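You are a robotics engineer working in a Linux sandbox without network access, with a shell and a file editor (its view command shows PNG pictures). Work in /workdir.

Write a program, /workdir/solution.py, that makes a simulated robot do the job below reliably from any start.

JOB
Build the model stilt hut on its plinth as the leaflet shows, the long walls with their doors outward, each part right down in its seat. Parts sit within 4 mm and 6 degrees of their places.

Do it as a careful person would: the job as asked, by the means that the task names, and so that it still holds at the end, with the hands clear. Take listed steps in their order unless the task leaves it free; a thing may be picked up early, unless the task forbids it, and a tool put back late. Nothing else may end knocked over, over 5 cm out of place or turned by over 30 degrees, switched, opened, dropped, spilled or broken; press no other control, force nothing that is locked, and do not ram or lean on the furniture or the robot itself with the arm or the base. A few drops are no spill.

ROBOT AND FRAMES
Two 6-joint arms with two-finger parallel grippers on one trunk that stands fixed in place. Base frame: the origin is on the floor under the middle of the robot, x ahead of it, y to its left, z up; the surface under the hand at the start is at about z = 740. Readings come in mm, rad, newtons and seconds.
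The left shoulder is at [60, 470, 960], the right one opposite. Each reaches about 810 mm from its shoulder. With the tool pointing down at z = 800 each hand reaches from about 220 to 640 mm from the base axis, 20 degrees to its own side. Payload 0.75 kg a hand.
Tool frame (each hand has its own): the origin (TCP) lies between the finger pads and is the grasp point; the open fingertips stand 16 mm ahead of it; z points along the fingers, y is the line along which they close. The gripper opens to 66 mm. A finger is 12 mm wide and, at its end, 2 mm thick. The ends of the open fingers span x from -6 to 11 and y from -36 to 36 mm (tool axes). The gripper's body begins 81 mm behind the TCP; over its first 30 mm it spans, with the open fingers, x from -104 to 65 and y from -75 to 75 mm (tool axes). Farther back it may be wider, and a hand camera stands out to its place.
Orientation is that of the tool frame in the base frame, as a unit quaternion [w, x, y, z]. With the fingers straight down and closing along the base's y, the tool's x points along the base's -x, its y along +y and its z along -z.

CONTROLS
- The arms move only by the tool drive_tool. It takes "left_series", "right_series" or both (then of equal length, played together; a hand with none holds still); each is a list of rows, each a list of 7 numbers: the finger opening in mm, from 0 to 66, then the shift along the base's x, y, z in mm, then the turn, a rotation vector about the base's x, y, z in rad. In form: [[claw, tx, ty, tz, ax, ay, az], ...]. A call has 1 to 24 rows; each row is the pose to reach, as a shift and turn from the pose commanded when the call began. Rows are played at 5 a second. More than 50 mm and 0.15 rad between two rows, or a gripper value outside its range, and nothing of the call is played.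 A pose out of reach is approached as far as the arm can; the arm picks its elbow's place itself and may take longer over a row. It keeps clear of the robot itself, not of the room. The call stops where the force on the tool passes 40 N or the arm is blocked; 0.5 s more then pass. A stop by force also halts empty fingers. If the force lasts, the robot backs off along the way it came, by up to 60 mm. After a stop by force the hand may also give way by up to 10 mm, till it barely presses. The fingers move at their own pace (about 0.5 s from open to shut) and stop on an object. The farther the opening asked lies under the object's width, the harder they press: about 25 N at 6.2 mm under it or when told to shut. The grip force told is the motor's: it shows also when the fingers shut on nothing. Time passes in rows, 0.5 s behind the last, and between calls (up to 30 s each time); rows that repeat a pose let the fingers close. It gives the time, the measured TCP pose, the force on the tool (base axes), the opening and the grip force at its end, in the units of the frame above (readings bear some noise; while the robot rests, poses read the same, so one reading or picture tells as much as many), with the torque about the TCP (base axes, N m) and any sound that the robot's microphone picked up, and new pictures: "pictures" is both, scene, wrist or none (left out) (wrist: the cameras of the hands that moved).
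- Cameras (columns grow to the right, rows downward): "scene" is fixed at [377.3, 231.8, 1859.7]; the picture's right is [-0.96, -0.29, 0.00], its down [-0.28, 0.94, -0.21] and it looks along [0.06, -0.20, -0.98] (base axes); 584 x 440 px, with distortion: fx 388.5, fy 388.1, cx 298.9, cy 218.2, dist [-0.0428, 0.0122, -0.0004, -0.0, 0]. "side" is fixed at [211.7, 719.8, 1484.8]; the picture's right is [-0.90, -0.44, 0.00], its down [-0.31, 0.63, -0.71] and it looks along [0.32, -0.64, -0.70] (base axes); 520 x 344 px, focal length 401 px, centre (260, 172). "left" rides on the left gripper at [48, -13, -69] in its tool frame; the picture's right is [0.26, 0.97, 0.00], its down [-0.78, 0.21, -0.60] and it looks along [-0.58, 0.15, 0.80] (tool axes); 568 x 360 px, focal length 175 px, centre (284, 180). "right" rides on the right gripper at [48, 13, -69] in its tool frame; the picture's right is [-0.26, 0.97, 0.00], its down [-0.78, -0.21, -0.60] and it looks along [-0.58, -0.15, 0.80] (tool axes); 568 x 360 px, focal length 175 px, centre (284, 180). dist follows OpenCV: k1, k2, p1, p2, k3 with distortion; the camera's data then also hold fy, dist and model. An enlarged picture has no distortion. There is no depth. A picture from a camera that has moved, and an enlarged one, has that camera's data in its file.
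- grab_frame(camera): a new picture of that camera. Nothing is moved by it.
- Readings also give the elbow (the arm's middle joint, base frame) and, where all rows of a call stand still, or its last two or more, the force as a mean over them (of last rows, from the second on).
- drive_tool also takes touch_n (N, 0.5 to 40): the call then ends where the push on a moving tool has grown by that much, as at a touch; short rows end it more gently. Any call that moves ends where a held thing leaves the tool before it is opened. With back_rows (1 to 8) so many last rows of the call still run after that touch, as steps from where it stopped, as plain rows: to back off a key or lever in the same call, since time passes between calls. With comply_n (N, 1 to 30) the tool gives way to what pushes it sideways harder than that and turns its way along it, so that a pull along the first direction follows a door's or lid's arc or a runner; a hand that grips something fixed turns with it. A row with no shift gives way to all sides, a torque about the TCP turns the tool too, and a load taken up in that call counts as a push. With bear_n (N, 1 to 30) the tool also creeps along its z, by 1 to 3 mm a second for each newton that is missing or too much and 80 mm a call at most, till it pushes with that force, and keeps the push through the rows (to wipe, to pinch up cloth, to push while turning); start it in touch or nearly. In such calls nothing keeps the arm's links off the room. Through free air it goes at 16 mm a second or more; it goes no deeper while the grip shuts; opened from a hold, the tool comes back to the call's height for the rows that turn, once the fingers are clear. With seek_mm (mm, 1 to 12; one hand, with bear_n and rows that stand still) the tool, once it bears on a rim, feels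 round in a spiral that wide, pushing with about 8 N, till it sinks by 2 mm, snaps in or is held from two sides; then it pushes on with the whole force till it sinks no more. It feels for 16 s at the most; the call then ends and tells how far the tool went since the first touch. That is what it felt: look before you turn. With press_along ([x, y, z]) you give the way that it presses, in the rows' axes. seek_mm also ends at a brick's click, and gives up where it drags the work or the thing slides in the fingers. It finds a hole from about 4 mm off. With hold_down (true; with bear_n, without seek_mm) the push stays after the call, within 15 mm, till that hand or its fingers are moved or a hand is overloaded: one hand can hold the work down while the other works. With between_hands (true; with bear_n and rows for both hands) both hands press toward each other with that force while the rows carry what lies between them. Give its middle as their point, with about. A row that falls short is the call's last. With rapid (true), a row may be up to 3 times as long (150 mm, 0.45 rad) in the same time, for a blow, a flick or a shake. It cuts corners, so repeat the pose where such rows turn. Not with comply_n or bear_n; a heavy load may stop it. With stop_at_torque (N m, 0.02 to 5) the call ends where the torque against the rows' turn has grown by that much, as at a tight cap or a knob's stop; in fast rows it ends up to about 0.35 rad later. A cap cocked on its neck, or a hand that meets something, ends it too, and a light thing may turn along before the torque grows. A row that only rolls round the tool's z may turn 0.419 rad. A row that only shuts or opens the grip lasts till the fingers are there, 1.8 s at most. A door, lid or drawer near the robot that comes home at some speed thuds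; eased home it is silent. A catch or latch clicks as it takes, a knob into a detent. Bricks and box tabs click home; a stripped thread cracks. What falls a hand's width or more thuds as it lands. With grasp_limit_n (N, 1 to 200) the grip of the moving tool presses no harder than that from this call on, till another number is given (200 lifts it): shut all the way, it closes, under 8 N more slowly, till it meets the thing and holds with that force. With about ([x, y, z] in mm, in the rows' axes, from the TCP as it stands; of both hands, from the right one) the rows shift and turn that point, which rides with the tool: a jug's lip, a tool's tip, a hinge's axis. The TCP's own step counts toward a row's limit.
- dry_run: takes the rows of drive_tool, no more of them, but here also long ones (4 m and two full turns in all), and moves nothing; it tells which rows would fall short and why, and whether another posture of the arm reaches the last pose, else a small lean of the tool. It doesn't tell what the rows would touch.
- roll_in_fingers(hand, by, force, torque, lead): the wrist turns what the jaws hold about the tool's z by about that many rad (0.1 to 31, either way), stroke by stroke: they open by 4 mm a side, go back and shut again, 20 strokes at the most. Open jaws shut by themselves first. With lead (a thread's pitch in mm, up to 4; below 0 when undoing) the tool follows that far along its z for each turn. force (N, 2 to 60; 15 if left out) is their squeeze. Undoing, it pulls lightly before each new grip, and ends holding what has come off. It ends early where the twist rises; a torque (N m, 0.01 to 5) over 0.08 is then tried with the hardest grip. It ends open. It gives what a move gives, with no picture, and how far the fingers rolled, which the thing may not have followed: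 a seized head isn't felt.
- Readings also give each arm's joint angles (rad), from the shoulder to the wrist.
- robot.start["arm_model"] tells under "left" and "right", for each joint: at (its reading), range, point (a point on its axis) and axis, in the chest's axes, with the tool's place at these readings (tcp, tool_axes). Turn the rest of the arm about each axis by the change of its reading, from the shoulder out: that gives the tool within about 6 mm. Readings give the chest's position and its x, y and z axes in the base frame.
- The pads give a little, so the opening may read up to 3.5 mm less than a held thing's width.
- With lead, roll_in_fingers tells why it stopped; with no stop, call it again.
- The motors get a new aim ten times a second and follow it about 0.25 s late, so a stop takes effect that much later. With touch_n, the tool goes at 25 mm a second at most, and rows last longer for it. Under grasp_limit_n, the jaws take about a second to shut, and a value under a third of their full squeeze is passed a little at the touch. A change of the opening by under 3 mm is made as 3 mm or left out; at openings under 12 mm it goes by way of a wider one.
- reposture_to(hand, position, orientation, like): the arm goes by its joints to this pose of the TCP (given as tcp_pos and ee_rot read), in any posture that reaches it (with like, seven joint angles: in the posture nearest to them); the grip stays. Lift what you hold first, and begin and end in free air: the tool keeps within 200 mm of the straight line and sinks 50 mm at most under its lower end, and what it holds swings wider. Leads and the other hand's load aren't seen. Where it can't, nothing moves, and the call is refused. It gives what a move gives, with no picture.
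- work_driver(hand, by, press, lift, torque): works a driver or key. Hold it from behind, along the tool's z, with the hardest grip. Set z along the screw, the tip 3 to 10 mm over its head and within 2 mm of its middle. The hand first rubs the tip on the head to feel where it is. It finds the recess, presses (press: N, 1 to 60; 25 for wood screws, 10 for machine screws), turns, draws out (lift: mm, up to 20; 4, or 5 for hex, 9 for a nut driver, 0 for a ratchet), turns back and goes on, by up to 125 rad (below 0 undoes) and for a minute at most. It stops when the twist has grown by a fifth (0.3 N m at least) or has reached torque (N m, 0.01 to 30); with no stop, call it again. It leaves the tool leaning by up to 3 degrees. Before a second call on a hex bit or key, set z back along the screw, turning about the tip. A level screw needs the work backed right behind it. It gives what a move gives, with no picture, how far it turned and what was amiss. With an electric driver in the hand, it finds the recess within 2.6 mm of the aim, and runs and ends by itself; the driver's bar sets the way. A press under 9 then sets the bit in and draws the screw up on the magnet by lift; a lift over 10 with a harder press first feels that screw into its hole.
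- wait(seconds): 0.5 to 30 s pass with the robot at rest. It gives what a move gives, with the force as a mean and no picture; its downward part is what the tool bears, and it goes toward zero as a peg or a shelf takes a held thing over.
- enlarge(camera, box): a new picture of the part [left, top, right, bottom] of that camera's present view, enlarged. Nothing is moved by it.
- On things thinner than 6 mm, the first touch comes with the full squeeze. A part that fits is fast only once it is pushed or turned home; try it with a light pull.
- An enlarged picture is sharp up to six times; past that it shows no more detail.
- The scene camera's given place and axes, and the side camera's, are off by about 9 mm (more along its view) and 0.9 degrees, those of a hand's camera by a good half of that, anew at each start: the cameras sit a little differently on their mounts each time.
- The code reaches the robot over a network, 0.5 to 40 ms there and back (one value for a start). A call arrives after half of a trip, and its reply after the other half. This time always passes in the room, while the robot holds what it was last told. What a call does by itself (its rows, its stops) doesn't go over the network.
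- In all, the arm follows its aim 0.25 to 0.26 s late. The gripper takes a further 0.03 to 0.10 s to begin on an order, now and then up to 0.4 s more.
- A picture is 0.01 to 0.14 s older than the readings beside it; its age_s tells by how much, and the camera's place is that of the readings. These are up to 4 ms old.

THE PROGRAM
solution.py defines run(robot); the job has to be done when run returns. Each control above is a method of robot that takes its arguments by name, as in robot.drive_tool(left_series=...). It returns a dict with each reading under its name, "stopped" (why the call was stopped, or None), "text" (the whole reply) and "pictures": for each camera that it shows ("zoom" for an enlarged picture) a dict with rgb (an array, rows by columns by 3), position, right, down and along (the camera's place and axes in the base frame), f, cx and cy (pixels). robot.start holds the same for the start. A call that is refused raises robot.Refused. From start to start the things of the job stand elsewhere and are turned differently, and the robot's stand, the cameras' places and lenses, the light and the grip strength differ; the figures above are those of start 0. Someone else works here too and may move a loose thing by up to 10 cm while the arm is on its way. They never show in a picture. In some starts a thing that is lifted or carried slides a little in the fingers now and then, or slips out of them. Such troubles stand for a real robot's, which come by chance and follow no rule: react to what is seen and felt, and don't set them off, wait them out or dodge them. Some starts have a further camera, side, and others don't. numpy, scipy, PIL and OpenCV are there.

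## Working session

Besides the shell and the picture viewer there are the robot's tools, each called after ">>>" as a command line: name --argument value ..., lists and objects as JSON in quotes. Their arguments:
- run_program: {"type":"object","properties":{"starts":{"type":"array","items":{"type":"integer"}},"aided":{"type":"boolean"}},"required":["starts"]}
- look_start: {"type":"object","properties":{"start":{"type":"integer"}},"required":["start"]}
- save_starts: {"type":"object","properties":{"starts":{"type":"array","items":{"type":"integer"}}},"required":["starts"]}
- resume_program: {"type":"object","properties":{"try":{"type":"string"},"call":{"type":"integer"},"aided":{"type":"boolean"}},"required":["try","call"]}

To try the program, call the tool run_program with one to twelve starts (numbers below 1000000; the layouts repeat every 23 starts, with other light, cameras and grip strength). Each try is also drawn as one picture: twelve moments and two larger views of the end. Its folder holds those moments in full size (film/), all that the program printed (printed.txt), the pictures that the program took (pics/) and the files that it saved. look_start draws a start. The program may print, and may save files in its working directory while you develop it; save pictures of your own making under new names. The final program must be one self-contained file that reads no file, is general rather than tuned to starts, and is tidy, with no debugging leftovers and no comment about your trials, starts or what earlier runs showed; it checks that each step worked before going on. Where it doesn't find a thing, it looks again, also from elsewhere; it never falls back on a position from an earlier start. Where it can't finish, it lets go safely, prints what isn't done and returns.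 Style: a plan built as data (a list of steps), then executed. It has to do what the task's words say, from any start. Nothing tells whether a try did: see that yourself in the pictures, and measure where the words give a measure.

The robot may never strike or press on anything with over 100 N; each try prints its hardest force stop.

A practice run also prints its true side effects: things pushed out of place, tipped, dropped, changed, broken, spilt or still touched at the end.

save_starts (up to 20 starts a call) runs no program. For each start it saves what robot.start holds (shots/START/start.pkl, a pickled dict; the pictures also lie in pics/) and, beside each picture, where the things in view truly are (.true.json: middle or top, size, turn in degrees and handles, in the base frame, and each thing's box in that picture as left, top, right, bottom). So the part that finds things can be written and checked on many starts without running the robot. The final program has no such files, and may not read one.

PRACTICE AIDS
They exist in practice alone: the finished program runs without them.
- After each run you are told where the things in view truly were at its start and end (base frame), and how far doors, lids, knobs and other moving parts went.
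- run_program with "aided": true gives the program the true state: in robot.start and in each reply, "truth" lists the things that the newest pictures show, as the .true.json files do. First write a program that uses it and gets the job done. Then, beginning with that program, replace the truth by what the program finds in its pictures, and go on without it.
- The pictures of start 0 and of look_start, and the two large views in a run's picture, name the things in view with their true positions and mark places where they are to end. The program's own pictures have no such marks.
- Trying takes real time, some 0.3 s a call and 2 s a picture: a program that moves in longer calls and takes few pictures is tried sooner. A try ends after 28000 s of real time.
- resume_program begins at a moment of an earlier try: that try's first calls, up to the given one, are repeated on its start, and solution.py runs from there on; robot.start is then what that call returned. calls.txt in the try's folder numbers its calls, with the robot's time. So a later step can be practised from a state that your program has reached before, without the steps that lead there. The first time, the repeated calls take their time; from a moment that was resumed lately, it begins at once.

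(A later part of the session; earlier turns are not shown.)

```bash
cd /workdir; ls -R runs/003_start0; cat runs/003_start0/calls.txt; head -c 3500 runs/003_start0/printed.txt; python3 -c "
from PIL import Image
import glob
f=sorted(glob.glob('runs/003_start0/pics/*zoom*.png'))
print(f)
W=Image.new('RGB',(1040*2,688*2))
for i in range(4):
    W.paste(Image.open(f[i+1]).resize((1040,688),Image.LANCZOS),((i%2)*1040,(i//2)*688))
W.save('v/a.png')
"
```

```text
runs/003_start0:
calls.txt
film
film.png
pics
printed.txt
solution.py

runs/003_start0/film:
00_0s.png
01_0s.png
02_0s.png
03_0s.png
04_0s.png
05_0s.png
06_0s.png
07_0s.png
08_0s.png
09_0s.png
10_0s.png
11_0s.png

runs/003_start0/pics:
000_left.json
000_left.png
000_right.json
000_right.png
000_scene.json
000_scene.png
000_side.json
000_side.png
001_zoom.json
001_zoom.png
002_zoom.json
002_zoom.png
003_zoom.json
003_zoom.png
004_zoom.json
004_zoom.png
005_zoom.json
005_zoom.png
006_zoom.json
006_zoom.png
007_zoom.json
007_zoom.png
008_zoom.json
008_zoom.png
009_zoom.json
009_zoom.png
1 0.1 s enlarge
2 0.1 s enlarge
3 0.1 s enlarge
4 0.1 s enlarge
5 0.2 s enlarge
6 0.2 s enlarge
7 0.2 s enlarge
8 0.3 s enlarge
9 0.3 s enlarge
[{'name': 'hut plinth', 'centre': [528.0, 5.0, 755.0], 'size': [220.0, 205.0, 31.0], 'yaw': -97.0, 'tilt': 0, 'foot_top_z': [740.0, 771.0]}, {'name': 'dark stilt', 'centre': [375.0, 269.0, 782.0], 'size': [14.0, 14.0, 77.0], 'yaw': -91.0, 'tilt': 0, 'foot_top_z': [744.0, 821.0]}, {'name': 'dark stilt', 'centre': [375.0, 223.0, 782.0], 'size': [14.0, 14.0, 77.0], 'yaw': -91.0, 'tilt': 0, 'foot_top_z': [744.0, 821.0]}, {'name': 'dark stilt', 'centre': [374.0, 177.0, 782.0], 'size': [14.0, 14.0, 77.0], 'yaw': -91.0, 'tilt': 0, 'foot_top_z': [744.0, 821.0]}, {'name': 'dark stilt', 'centre': [373.0,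 131.0, 782.0], 'size': [14.0, 14.0, 77.0], 'yaw': -91.0, 'tilt': 0, 'foot_top_z': [744.0, 821.0]}, {'name': 'dark beam', 'centre': [488.0, 177.0, 754.0], 'size': [18.0, 113.0, 29.0], 'yaw': -97.0, 'tilt': 0, 'foot_top_z': [740.0, 769.0]}, {'name': 'deck board', 'centre': [517.0, 262.0, 747.0], 'size': [176.0, 56.0, 15.0], 'yaw': -4.0, 'tilt': 0, 'foot_top_z': [740.0, 755.0]}, {'name': 'long wall', 'centre': [375.0, -175.0, 768.0], 'size': [108.0, 18.0, 57.0], 'yaw': 78.0, 'tilt': 0, 'foot_top_z': [740.0, 797.0]}, {'name': 'white end wall', 'centre': [498.0, -164.0, 764.0], 'size': [14.0, 42.0, 49.0], 'yaw': -135.0, 'tilt': 0, 'foot_top_z': [740.0, 789.0]}, {'name': 'roof half', 'centre': [602.0, -194.0, 762.0], 'size': [56.0, 94.0, 45.0], 'yaw': -87.0, 'tilt': 0, 'foot_top_z': [740.0, 785.0]}, {'name': 'white railing', 'centre': [689.0, -417.0, 756.0], 'size': [16.0, 110.0, 32.0], 'yaw': 160.0, 'tilt': 0, 'foot_top_z': [740.0, 772.0]}, {'name': 'dark beam', 'centre': [360.0, -13.0, 754.0], 'size': [18.0, 113.0, 29.0], 'yaw': 170.0, 'tilt': 0, 'foot_top_z': [740.0, 769.0]}, {'name': 'deck board', 'centre': [592.0, 412.0, 747.0], 'size': [176.0, 56.0, 15.0], 'yaw': 15.0, 'tilt': 0, 'foot_top_z': [740.0, 755.0]}, {'name': 'long wall', 'centre': [428.0, -211.0, 768.0], 'size': [108.0, 18.0, 57.0], 'yaw': -101.0, 'tilt': 0, 'foot_top_z': [740.0, 797.0]}, {'name': 'white end wall', 'centre': [607.0, -291.0, 764.0], 'size': [14.0, 42.0, 49.0], 'yaw': 130.0, 'tilt': 0, 'foot_top_z': [740.0, 789.0]}, {'name': 'roof half', 'centre': [708.0, -296.0, 762.0], 'size': [56.0, 94.0, 45.0], 'yaw': 72.0, 'tilt': 0, 'foot_top_z': [740.0, 785.0]}]
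1.81 times; it has an f, cx and cy of its own {'zoom': {'position': array([ 211.7,  719.8, 1484.8]), 'right': array([-0.8962, -0.4436,  0.    ]), 'down': array([-0.3121,  0.6305, -0.7106]), 'along': array([ 0.3153, -0.6369, -0.7036]), 'f': 725.7, 'cx': 386.7, 'cy': 293.3, 'age_s': 0.026, 'rgb': (344, 520, 3)}}
4.91 times; it has an f, cx and cy of its own {'zoom': {'position': array([ 211.7,  719.8, 1484.8]), 'right': array([-0.8962, -0.4436,  0.    ]), 'down': array([-0.3121,  0.6305, -0.7106]), 'along': array([ 0.3153, -0.6369, -0.7036]), 'f': 1969.8, 'cx': 776.0, 'cy': 550.4, 'age_s': 0.022, 'rgb': (344, 520, 3)}}
4.91 times; it has an f, cx and cy of its own {'zoom': {'position': array([ 211.7,  719.8, 1484.8]), 'right': array([-0.8962, -0.4436,  0.    ]), 'down': array([-0.3121,  0.6305, -0.7106]), 'along': array([ 0.3153, -0.6369, -0.7036]), 'f': 1969.8, 'cx': 554.9, 'cy': 697.8, 'age_s': 0.052, 'rgb': (344, 520, 3)}}
3.82 times; it has an f, cx and cy of its own {'zoom': {'position': array([ 211.7,  719.8, 1484.8]), 'right': array([-0.8962, -0.4436,  0.    ]), 'down': array([-0.3121,  0.6305, -0.7106]), 'along': array([ 0.3153, -0.6369, -0.7036]), 'f': 1532.1, 'cx': 565.8, 'cy': 237.0, 'age_s': 0.049, 'rgb': (344, 5['runs/003_start0/pics/001_zoom.png', 'runs/003_start0/pics/002_zoom.png', 'runs/003_start0/pics/003_zoom.png', 'runs/003_start0/pics/004_zoom.png', 'runs/003_start0/pics/005_zoom.png', 'runs/003_start0/pics/006_zoom.png', 'runs/003_start0/pics/007_zoom.png', 'runs/003_start0/pics/008_zoom.png', 'runs/003_start0/pics/009_zoom.png']
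```

View /workdir/v/a.png

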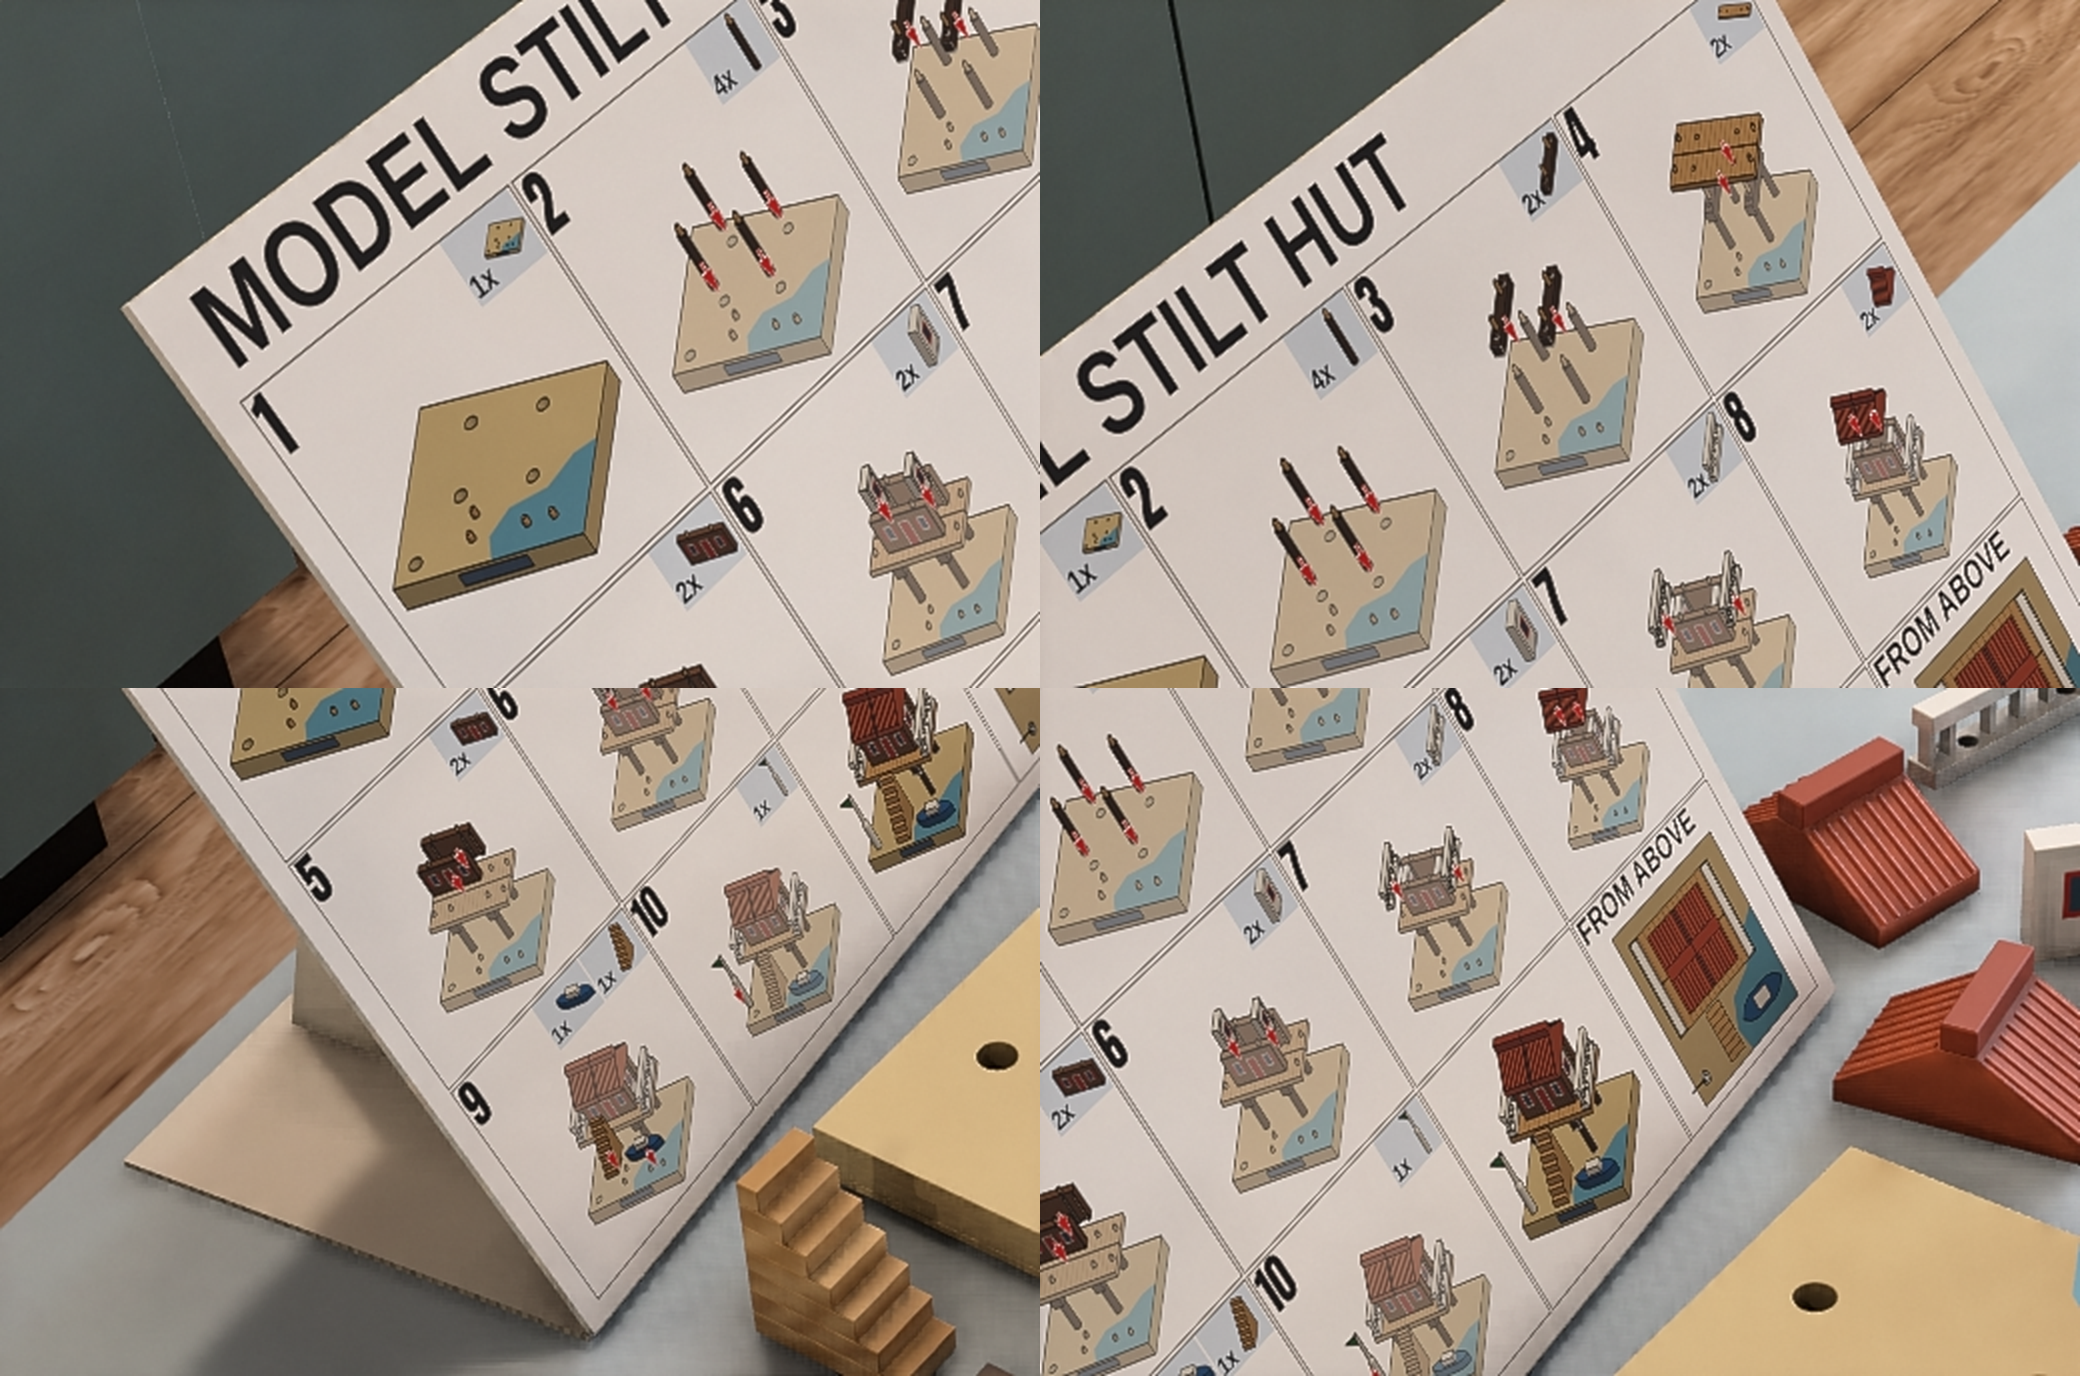

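View /workdir/runs/003_start0/film.png

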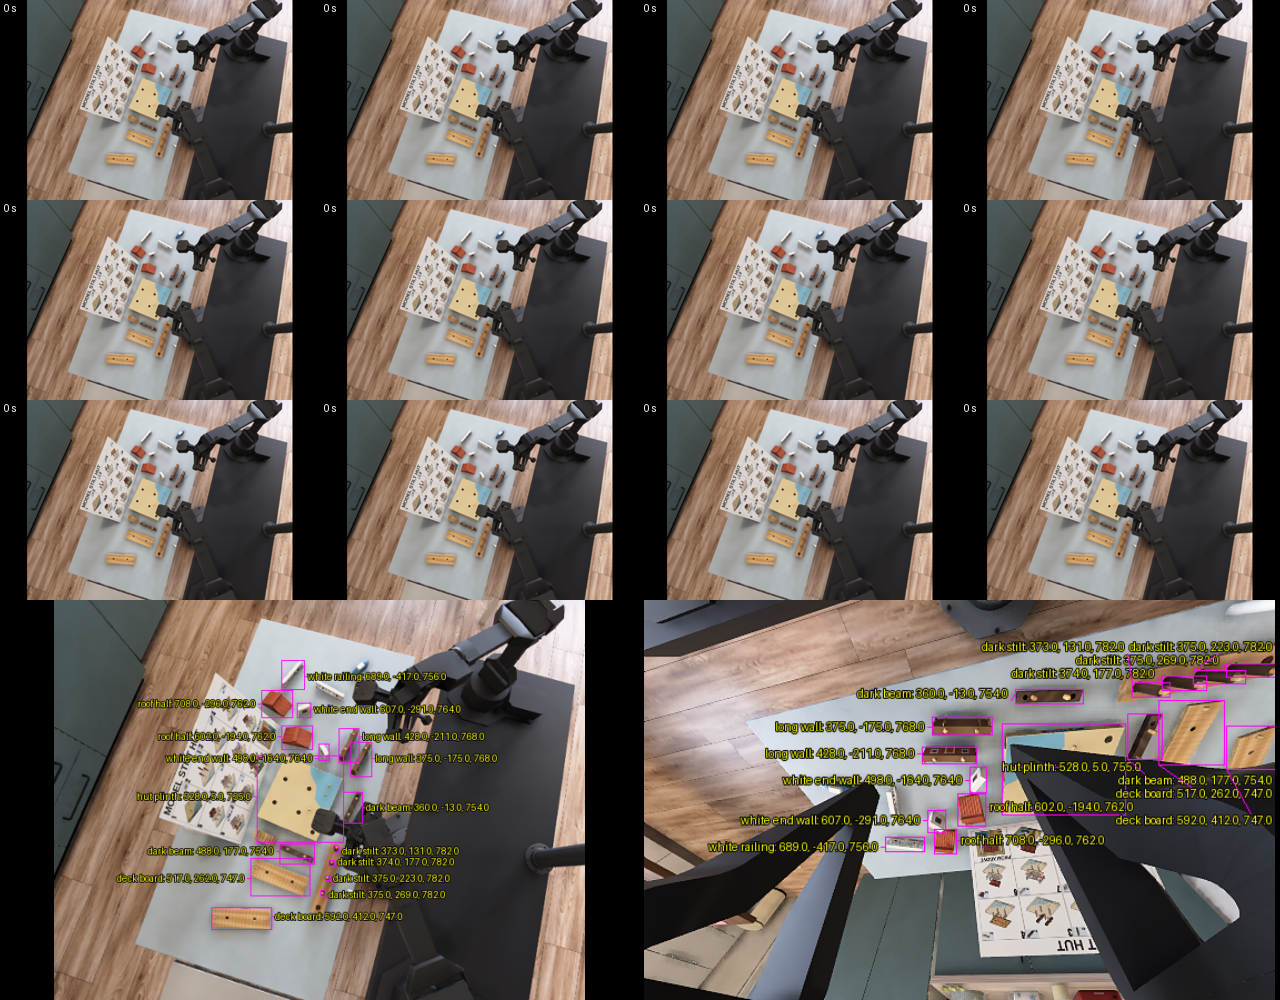

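```bash
cd /workdir; cat > stats.py <<'E'
import json,glob,pickle,numpy as np
names=set()
for s in range(40):
    T={}
    for f in glob.glob(f'shots/{s}/pics/*.true.json'):
        for t in json.load(open(f))['things']:
            T[(t['name'],tuple(t['centre']))]=t
    d=pickle.load(open(f'shots/{s}/start.pkl','rb'))
    p=[t for t in T.values() if t['name']=='hut plinth'][0]
    for t in T.values(): names.add((t['name'],tuple(t['size']),t['foot_top_z'][0]-p['foot_top_z'][0]))
    sc=d['pictures']['scene']
    dl=max(min(np.hypot(t['centre'][0]-60,t['centre'][1]-470),np.hypot(t['centre'][0]-60,t['centre'][1]+470)) for t in T.values())
    print(s,len(T),p['centre'],p['yaw'],p['foot_top_z'][0],'far',round(dl),'cam',sc['position'],sc['f'],sc['rgb'].shape[:2],'side' in d['pictures'],d['pictures']['left']['f'],d['pictures']['left']['rgb'].shape[:2],d['chest position'])
for n in sorted(names):print(n)
E
python3 stats.py
```

```text
0 16 [528.0, 5.0, 755.0] -97.0 740.0 far 671 cam [ 377.3  231.8 1859.7] 388.5 (440, 584) True 174.8 (360, 568) [-0.1, -0.0, 960.1]
1 16 [474.0, -74.0, 755.0] 84.0 740.0 far 622 cam [ 453.6    8.3 1866.5] 406.0 (440, 584) True 174.8 (360, 568) [-0.0, 0.0, 960.0]
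2 16 [572.0, 59.0, 755.0] -90.0 740.0 far 721 cam [ 701.1 -221.4 1827. ] 358.9 (440, 584) True 174.8 (360, 568) [-0.2, -0.1, 960.0]
3 16 [469.0, -38.0, 755.0] -88.0 740.0 far 595 cam [ 735.1  -81.  1789.1] 445.0 (440, 584) True 174.8 (360, 568) [-0.1, 0.0, 960.1]
4 16 [522.0, 49.0, 755.0] -85.0 740.0 far 644 cam [ 375.1 -181.7 1894.9] 364.7 (440, 584) True 174.8 (360, 568) [0.1, 0.1, 960.0]
5 16 [531.0, 44.0, 755.0] -93.0 740.0 far 655 cam [ 431.3  -64.9 1952.9] 346.9 (440, 584) True 174.8 (360, 568) [0.2, 0.1, 960.0]
6 16 [541.0, -27.0, 755.0] -93.0 740.0 far 705 cam [ 222.3  -87.  1885.8] 458.4 (440, 584) True 174.8 (360, 568) [0.1, -0.1, 960.0]
7 16 [492.0, 90.0, 755.0] -88.0 740.0 far 579 cam [ 528.2  343.6 1863.6] 463.5 (440, 584) True 174.8 (360, 568) [0.0, -0.1, 960.0]
8 16 [542.0, -121.0, 755.0] -91.0 740.0 far 655 cam [ 209.8 -374.6 1829. ] 398.0 (440, 584) True 174.8 (360, 568) [-0.1, 0.0, 960.0]
9 16 [578.0, -20.0, 755.0] -90.0 740.0 far 686 cam [ 648.  -294.  1857.4] 383.5 (440, 584) True 174.8 (360, 568) [-0.1, -0.0, 960.0]
10 16 [546.0, -50.0, 755.0] -85.0 740.0 far 642 cam [ 7.7360e+02 -1.7000e+00  1.9012e+03] 458.5 (440, 584) True 174.8 (360, 568) [-0.2, 0.1, 959.9]
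11 16 [507.0, -76.0, 755.0] -90.0 740.0 far 710 cam [ 631.9    2.3 1914.5] 446.6 (440, 584) True 174.8 (360, 568) [0.1, -0.1, 959.9]
12 16 [540.0, -84.0, 755.0] 1.0 740.0 far 645 cam [ 162.6  -72.7 1924.2] 450.6 (440, 584) True 174.8 (360, 568) [0.1, 0.2, 960.0]
13 16 [548.0, -25.0, 755.0] -91.0 740.0 far 660 cam [ 472.5 -122.6 1901.2] 339.6 (440, 584) True 174.8 (360, 568) [0.0, -0.2, 959.9]
14 16 [477.0, -70.0, 755.0] -90.0 740.0 far 653 cam [ -84.2  111.6 2182.2] 571.2 (440, 584) True 174.8 (360, 568) [0.0, 0.1, 960.2]
15 16 [485.0, -102.0, 755.0] -92.0 740.0 far 566 cam [ 388.  -297.7 1902.8] 342.2 (440, 584) True 174.8 (360, 568) [-0.0, -0.2, 960.0]
16 16 [419.0, 25.0, 755.0] -167.0 740.0 far 622 cam [ 727.8  176.5 1827.1] 466.3 (440, 584) True 174.8 (360, 568) [0.1, 0.1, 960.0]
17 16 [477.0, 76.0, 755.0] 175.0 740.0 far 574 cam [ 619.9   31.6 2259. ] 571.2 (440, 584) True 174.8 (360, 568) [-0.0, 0.0, 960.2]
18 16 [458.0, 73.0, 755.0] -89.0 740.0 far 606 cam [ 158.4 -172.3 1850.1] 432.8 (440, 584) True 174.8 (360, 568) [-0.1, -0.1, 960.1]
19 16 [546.0, -133.0, 755.0] 97.0 740.0 far 605 cam [  16.2  -14.7 2224. ] 571.2 (440, 584) True 174.8 (360, 568) [0.0, -0.0, 960.0]
20 16 [484.0, 24.0, 755.0] -89.0 740.0 far 615 cam [ 814.6  -52.8 2156.4] 571.2 (440, 584) True 174.8 (360, 568) [0.0, -0.1, 960.1]
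21 16 [577.0, 30.0, 755.0] -90.0 740.0 far 679 cam [ 661.8  100.2 1877.3] 464.4 (440, 584) True 174.8 (360, 568) [0.1, -0.0, 959.9]
22 16 [581.0, -11.0, 755.0] -105.0 740.0 far 694 cam [ 599.1 -347.7 1804.2] 350.0 (440, 584) True 174.8 (360, 568) [0.1, 0.0, 960.2]
23 16 [528.0, 5.0, 755.0] -97.0 740.0 far 671 cam [ 207.6  165.5 1850. ] 444.9 (440, 584) True 174.8 (360, 568) [0.2, -0.1, 960.0]
24 16 [474.0, -74.0, 755.0] 84.0 740.0 far 622 cam [ 677.3 -155.3 1832.2] 414.4 (440, 584) True 174.8 (360, 568) [0.1, -0.0, 960.1]
25 16 [572.0, 59.0, 755.0] -90.0 740.0 far 721 cam [ 567.3 -173.9 1860.2] 356.8 (440, 584) True 174.8 (360, 568) [-0.1, -0.0, 960.0]
26 16 [469.0, -38.0, 755.0] -88.0 740.0 far 595 cam [ 521.5 -227.1 1818.8] 360.2 (440, 584) True 174.8 (360, 568) [0.0, -0.0, 960.1]
27 16 [522.0, 50.0, 755.0] -85.0 740.0 far 644 cam [ 721.4  -23.1 1871.4] 493.2 (440, 584) True 174.8 (360, 568) [-0.2, -0.0, 959.9]
28 16 [531.0, 44.0, 755.0] -93.0 740.0 far 656 cam [ 550.6 -259.5 2264.3] 483.3 (440, 584) True 174.8 (360, 568) [0.2, -0.1, 959.8]
29 16 [541.0, -27.0, 755.0] -93.0 740.0 far 705 cam [   2.2 -188.2 2172.3] 571.2 (440, 584) True 174.8 (360, 568) [0.3, -0.1, 960.1]
30 16 [492.0, 90.0, 755.0] -88.0 740.0 far 578 cam [ 584.8  -73.4 1876.2] 406.1 (440, 584) True 174.8 (360, 568) [0.1, 0.1, 959.9]
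31 16 [542.0, -121.0, 755.0] -91.0 740.0 far 655 cam [  77.   -15.7 1827.9] 476.6 (440, 584) True 174.8 (360, 568) [-0.1, 0.0, 960.1]
32 16 [577.0, -20.0, 755.0] -90.0 740.0 far 685 cam [ 270.9 -330.1 1846.1] 358.0 (440, 584) True 174.8 (360, 568) [0.0, 0.1, 960.0]
33 16 [546.0, -51.0, 755.0] -85.0 740.0 far 642 cam [ 589.   -31.2 2301.5] 571.2 (440, 584) True 174.8 (360, 568) [0.1, -0.3, 960.0]
34 16 [507.0, -75.0, 755.0] -90.0 740.0 far 709 cam [ 708.3   22.1 1896.6] 445.4 (440, 584) True 174.8 (360, 568) [0.1, -0.2, 960.0]
35 16 [540.0, -84.0, 755.0] 1.0 740.0 far 645 cam [ 618.8 -251.2 2279.3] 556.0 (440, 584) True 174.8 (360, 568) [0.3, -0.1, 959.9]
36 16 [548.0, -25.0, 755.0] -91.0 740.0 far 660 cam [ 737.9    4.3 1855.6] 448.5 (440, 584) True 174.8 (360, 568) [-0.1, 0.1, 959.9]
37 16 [478.0, -70.0, 755.0] -90.0 740.0 far 653 cam [ 513.7   76.3 1921.9] 462.4 (440, 584) True 174.8 (360, 568) [0.1, -0.1, 960.1]
38 16 [485.0, -102.0, 755.0] -92.0 740.0 far 566 cam [ 137.9 -344.9 1867.3] 458.3 (440, 584) True 174.8 (360, 568) [0.1, 0.1, 959.9]
39 16 [419.0, 25.0, 755.0] -167.0 740.0 far 622 cam [ 147.9 -268.2 1831.8] 407.8 (440, 584) True 174.8 (360, 568) [0.1, -0.0, 959.9]
('dark beam', (18.0, 113.0, 29.0), 0.0)
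('dark stilt', (14.0, 14.0, 77.0), 4.0)
('deck board', (176.0, 56.0, 15.0), 0.0)
('hut plinth', (220.0, 205.0, 31.0), 0.0)
('long wall', (108.0, 18.0, 57.0), 0.0)
('roof half', (56.0, 94.0, 45.0), 0.0)
('white end wall', (14.0, 42.0, 49.0), 0.0)
('white railing', (16.0, 110.0, 32.0), 0.0)
```

```bash
cd /workdir; cat > solution.py <<'E'
import numpy as np, os, time, pickle
def proj(c,P):
    d=np.array(P)-c['position']; z=d@c['along']
    return c['cx']+c['f']*(d@c['right'])/z, c['cy']+c['f']*(d@c['down'])/z
def run(robot):
    print(os.getcwd(), os.listdir('.'), os.cpu_count(), os.path.exists('/workdir/stats.py'))
    print([a for a in dir(robot) if not a.startswith('_')])
    t=time.time()
    r=robot.drive_tool(left_series=[[66,-10*i,35*i,5*i,0,0,0] for i in range(1,11)],right_series=[[66,-10*i,-35*i,0*i,0,0,0] for i in range(1,11)],pictures='none')
    print(r['text'],time.time()-t)
    out=[]
    for cam in ('scene','side'):
        c=robot.start['pictures'][cam]
        for P in ([528,5,765],[470,-50,765],[470,60,765],[590,-50,765],[590,60,765],[375,280,770],[375,170,770],[488,177,754],[517,262,747],[400,-190,768],[500,-164,764],[602,-194,762],[689,-417,756],[360,-13,754],[607,-291,764],[708,-296,762],[590,165,760],[300,250,780],[520,-390,760],[440,-500,750]):
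            u,v=proj(c,P); h,w=c['rgb'].shape[:2]
            t=time.time()
            r=robot.enlarge(camera=cam,box=[int(u-w/12),int(v-h/12),int(u+w/12),int(v+h/12)])
            print(time.time()-t, r['text'][:100])
            out.append(r['pictures']['zoom'])
    print(r.keys())
E
```

```text
(no output)
```

>>> run_program --starts '[0]' --aided true

```text
start 0: the program ran to its end; ended at 4 s after 41 calls; force stops 0; side effects: none; picture: runs/004_start0/film.png
truly, at the start (base frame, mm): hut plinth middle [528.0, 5.0, 755.0], turned -97.0 degrees; dark stilt middle [375.0, 269.0, 782.0], turned -91.0 degrees; dark stilt middle [375.0, 223.0, 782.0], turned -91.0 degrees; dark stilt middle [374.0, 177.0, 782.0], turned -91.0 degrees; dark stilt middle [373.0, 131.0, 782.0], turned -91.0 degrees; dark beam middle [488.0, 177.0, 754.0], turned -97.0 degrees; deck board middle [517.0, 262.0, 747.0], turned -4.0 degrees; long wall middle [375.0, -175.0, 768.0], turned 78.0 degrees; white end wall middle [498.0, -164.0, 764.0], turned -135.0 degrees; roof half middle [602.0, -194.0, 762.0], turned -87.0 degrees; white railing middle [689.0, -417.0, 756.0], turned 160.0 degrees; dark beam middle [360.0, -13.0, 754.0], turned 170.0 degrees; deck board middle [592.0, 412.0, 747.0], turned 15.0 degrees; long wall middle [428.0, -211.0, 768.0], turned -101.0 degrees; white end wall middle [607.0, -291.0, 764.0], turned 130.0 degrees; roof half middle [708.0, -296.0, 762.0], turned 72.0 degrees
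truly, at the end (base frame, mm): hut plinth middle [528.0, 5.0, 755.0], turned -97.0 degrees; dark stilt middle [375.0, 269.0, 782.0], turned -91.0 degrees; dark stilt middle [375.0, 223.0, 782.0], turned -91.0 degrees; dark stilt middle [374.0, 177.0, 782.0], turned -91.0 degrees; dark stilt middle [373.0, 131.0, 782.0], turned -91.0 degrees; dark beam middle [488.0, 177.0, 754.0], turned -97.0 degrees; deck board middle [517.0, 262.0, 747.0], turned -4.0 degrees; long wall middle [375.0, -175.0, 768.0], turned 78.0 degrees; white end wall middle [498.0, -164.0, 764.0], turned -135.0 degrees; roof half middle [602.0, -194.0, 762.0], turned -87.0 degrees; white railing middle [689.0, -417.0, 756.0], turned 160.0 degrees; dark beam middle [360.0, -13.0, 754.0], turned 170.0 degrees; deck board middle [592.0, 412.0, 747.0], turned 15.0 degrees; long wall middle [428.0, -211.0, 768.0], turned -101.0 degrees; white end wall middle [607.0, -291.0, 764.0], turned 130.0 degrees; roof half middle [708.0, -296.0, 762.0], turned 72.0 degrees
6.00 times; it has an f, cx and cy of its own
0.3084874153137207 6.00 times; it has an f, cx and cy of its own
0.3334779739379883 5.92 times; it has an f, cx and cy of its own
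0.3204951286315918 5.95 times; it has an f, cx and cy of its own
0.35213232040405273 6.00 times; it has an f, cx and cy of its own
0.312908411026001 5.98 times; it has an f, cx and cy of its own
0.30242085456848145 6.00 times; it has an f, cx and cy of its own
0.3527793884277344 6.00 times; it has an f, cx and cy of its own
0.32701563835144043 5.99 times; it has an f, cx and cy of its own
0.3118586540222168 5.93 times; it has an f, cx and cy of its own
0.3424489498138428 5.95 times; it has an f, cx and cy of its own
0.3609325885772705 5.98 times; it has an f, cx and cy of its own
0.3524508476257324 5.96 times; it has an f, cx and cy of its own
0.3216431140899658 5.99 times; it has an f, cx and cy of its own
0.36161303520202637 5.92 times; it has an f, cx and cy of its own
0.3150482177734375 5.97 times; it has an f, cx and cy of its own
0.3164670467376709 5.89 times; it has an f, cx and cy of its own
0.25884580612182617 5.98 times; it has an f, cx and cy of its own
0.23969650268554688 5.98 times; it has an f, cx and cy of its own
0.2615530490875244 5.98 times; it has an f, cx and cy of its own
0.2667841911315918 5.98 times; it has an f, cx and cy of its own
0.2393336296081543 5.93 times; it has an f, cx and cy of its own
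0.23933148384094238 6.04 times; it has an f, cx and cy of its own
0.25708794593811035 5.98 times; it has an f, cx and cy of its own
0.2531559467315674 5.93 times; it has an f, cx and cy of its own
0.22625184059143066 5.98 times; it has an f, cx and cy of its own
0.25743961334228516 6.04 times; it has an f, cx and cy of its own
0.2460775375366211 5.93 times; it has an f, cx and cy of its own
0.23333358764648438 6.04 times; it has an f, cx and cy of its own
0.222090482711792 5.93 times; it has an f, cx and cy of its own
0.25649380683898926 5.98 times; it has an f, cx and cy of its own
0.24604582786560059 6.04 times; it has an f, cx and cy of its own
0.24490880966186523 5.98 times; it has an f, cx and cy of its own
0.23049092292785645 5.98 times; it has an f, cx and cy of its own
0.25133252143859863 5.98 times; it has an f, cx and cy of its own
0.254779577255249 5.98 times; it has an f, cx and cy of its own
0.2374894618988037 5.93 times; it has an f, cx and cy of its own
dict_keys(['stopped', 'text', '5.93 times; it has an f, cx and cy of its own', 'truth', 'pictures'])
```

```bash
cd /workdir; head -c 1800 runs/004_start0/printed.txt; cat > mont.py <<'E'
import sys,glob
from PIL import Image, ImageDraw
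def mont(files,out,cols=3,scale=1.0):
    ims=[Image.open(f).convert('RGB') for f in files]
    w=int(max(i.width for i in ims)*scale);h=int(max(i.height for i in ims)*scale)
    rows=(len(ims)+cols-1)//cols
    W=Image.new('RGB',(w*cols,h*rows))
    for k,(i,f) in enumerate(zip(ims,files)):
        if scale!=1: i=i.resize((int(i.width*scale),int(i.height*scale)),Image.LANCZOS)
        ImageDraw.Draw(i).text((3,3),f.split('/')[-1][:-4],fill=(255,0,255))
        W.paste(i,((k%cols)*w,(k//cols)*h))
    W.save(out)
if __name__=='__main__':
    mont(sys.argv[4:],sys.argv[1],int(sys.argv[2]),float(sys.argv[3]))
E
f=(runs/004_start0/pics/*zoom.png); python3 mont.py v/a.png 3 1 ${f[0]} ${f[5]} ${f[7]} ${f[9]} ${f[11]} ${f[12]} ${f[16]} ${f[18]} ${f[19]};  python3 mont.py v/b.png 4 1 ${f[21]} ${f[25]} ${f[27]} ${f[28]} ${f[29]} ${f[30]} ${f[31]} ${f[32]} ${f[36]} ${f[37]} ${f[38]} ${f[39]}
```

```text
/workdir/runs/004_start0 ['.link', 'solution.py', 'printed.txt', 'pics'] 2 True
['Refused', 'start']
t: 2.5
left_tcp_pos: [230.6, 479.8, 1083.3]
left_ee_rot: [-0.002, 0.002, 1.0, 0.0]
left_contact_force: [5.7, 0.8, 4.4]
left_torque: [0.03, -0.21, 0.03]
left_grip_width: 66.0
left_finger_force: 0.2
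left_joint angles: [-0.058, -0.618, 0.0, 2.042, 0.0, 1.721, -0.061]
left_elbow: [-65.1, 463.0, 1239.3]
right_tcp_pos: [215.0, -513.5, 1091.1]
right_ee_rot: [0.001, -0.001, 1.0, 0.001]
right_contact_force: [4.9, -1.5, 3.8]
right_torque: [-0.14, -0.26, 0.02]
right_grip_width: 66.0
right_finger_force: 0.1
right_joint angles: [-0.276, -0.649, 0.0, 2.032, 0.002, 1.758, -0.278]
right_elbow: [-69.0, -434.0, 1234.9]
left joints allow a turn about the tool's z of: [2.967, -2.967]
right joints allow a turn about the tool's z of: [3.316, -2.618]
chest position: [-0.1, -0.0, 960.1]
chest axes: [[1.0, 0.0, 0.0], [0.0, 1.0, 0.0], [0.0, 0.0, 1.0]] 1.251962661743164
0.47440600395202637 5.94 times; it has an f, cx and cy of its own
0.3750169277191162 6.01 times; it has an f, cx and cy of its own
0.35662102699279785 6.01 times; it has an f, cx and cy of its own
0.38765859603881836 6.00 times; it has an f, cx and cy of its own
0.3084874153137207 6.00 times; it has an f, cx and cy of its own
0.3334779739379883 5.92 times; it has an f, cx and cy of its own
0.3204951286315918 5.95 times; it has an f, cx and cy of its own
0.35213232040405273 6.00 times; it has an f, cx and cy of its own
0.312908411026001 5.98 times; it has an f, cx and cy of its own
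0.30242085456848145 6.00 times; it has an f, cx and cy of its own
0.3527793884277344 6.00 times; it has an f, cx and cy of its own
0.32701563835144043 5.99 times; it has an f, cx and cy of its own
0.3118586540222168 5.93 times; it has an f, cx and cy of i
```

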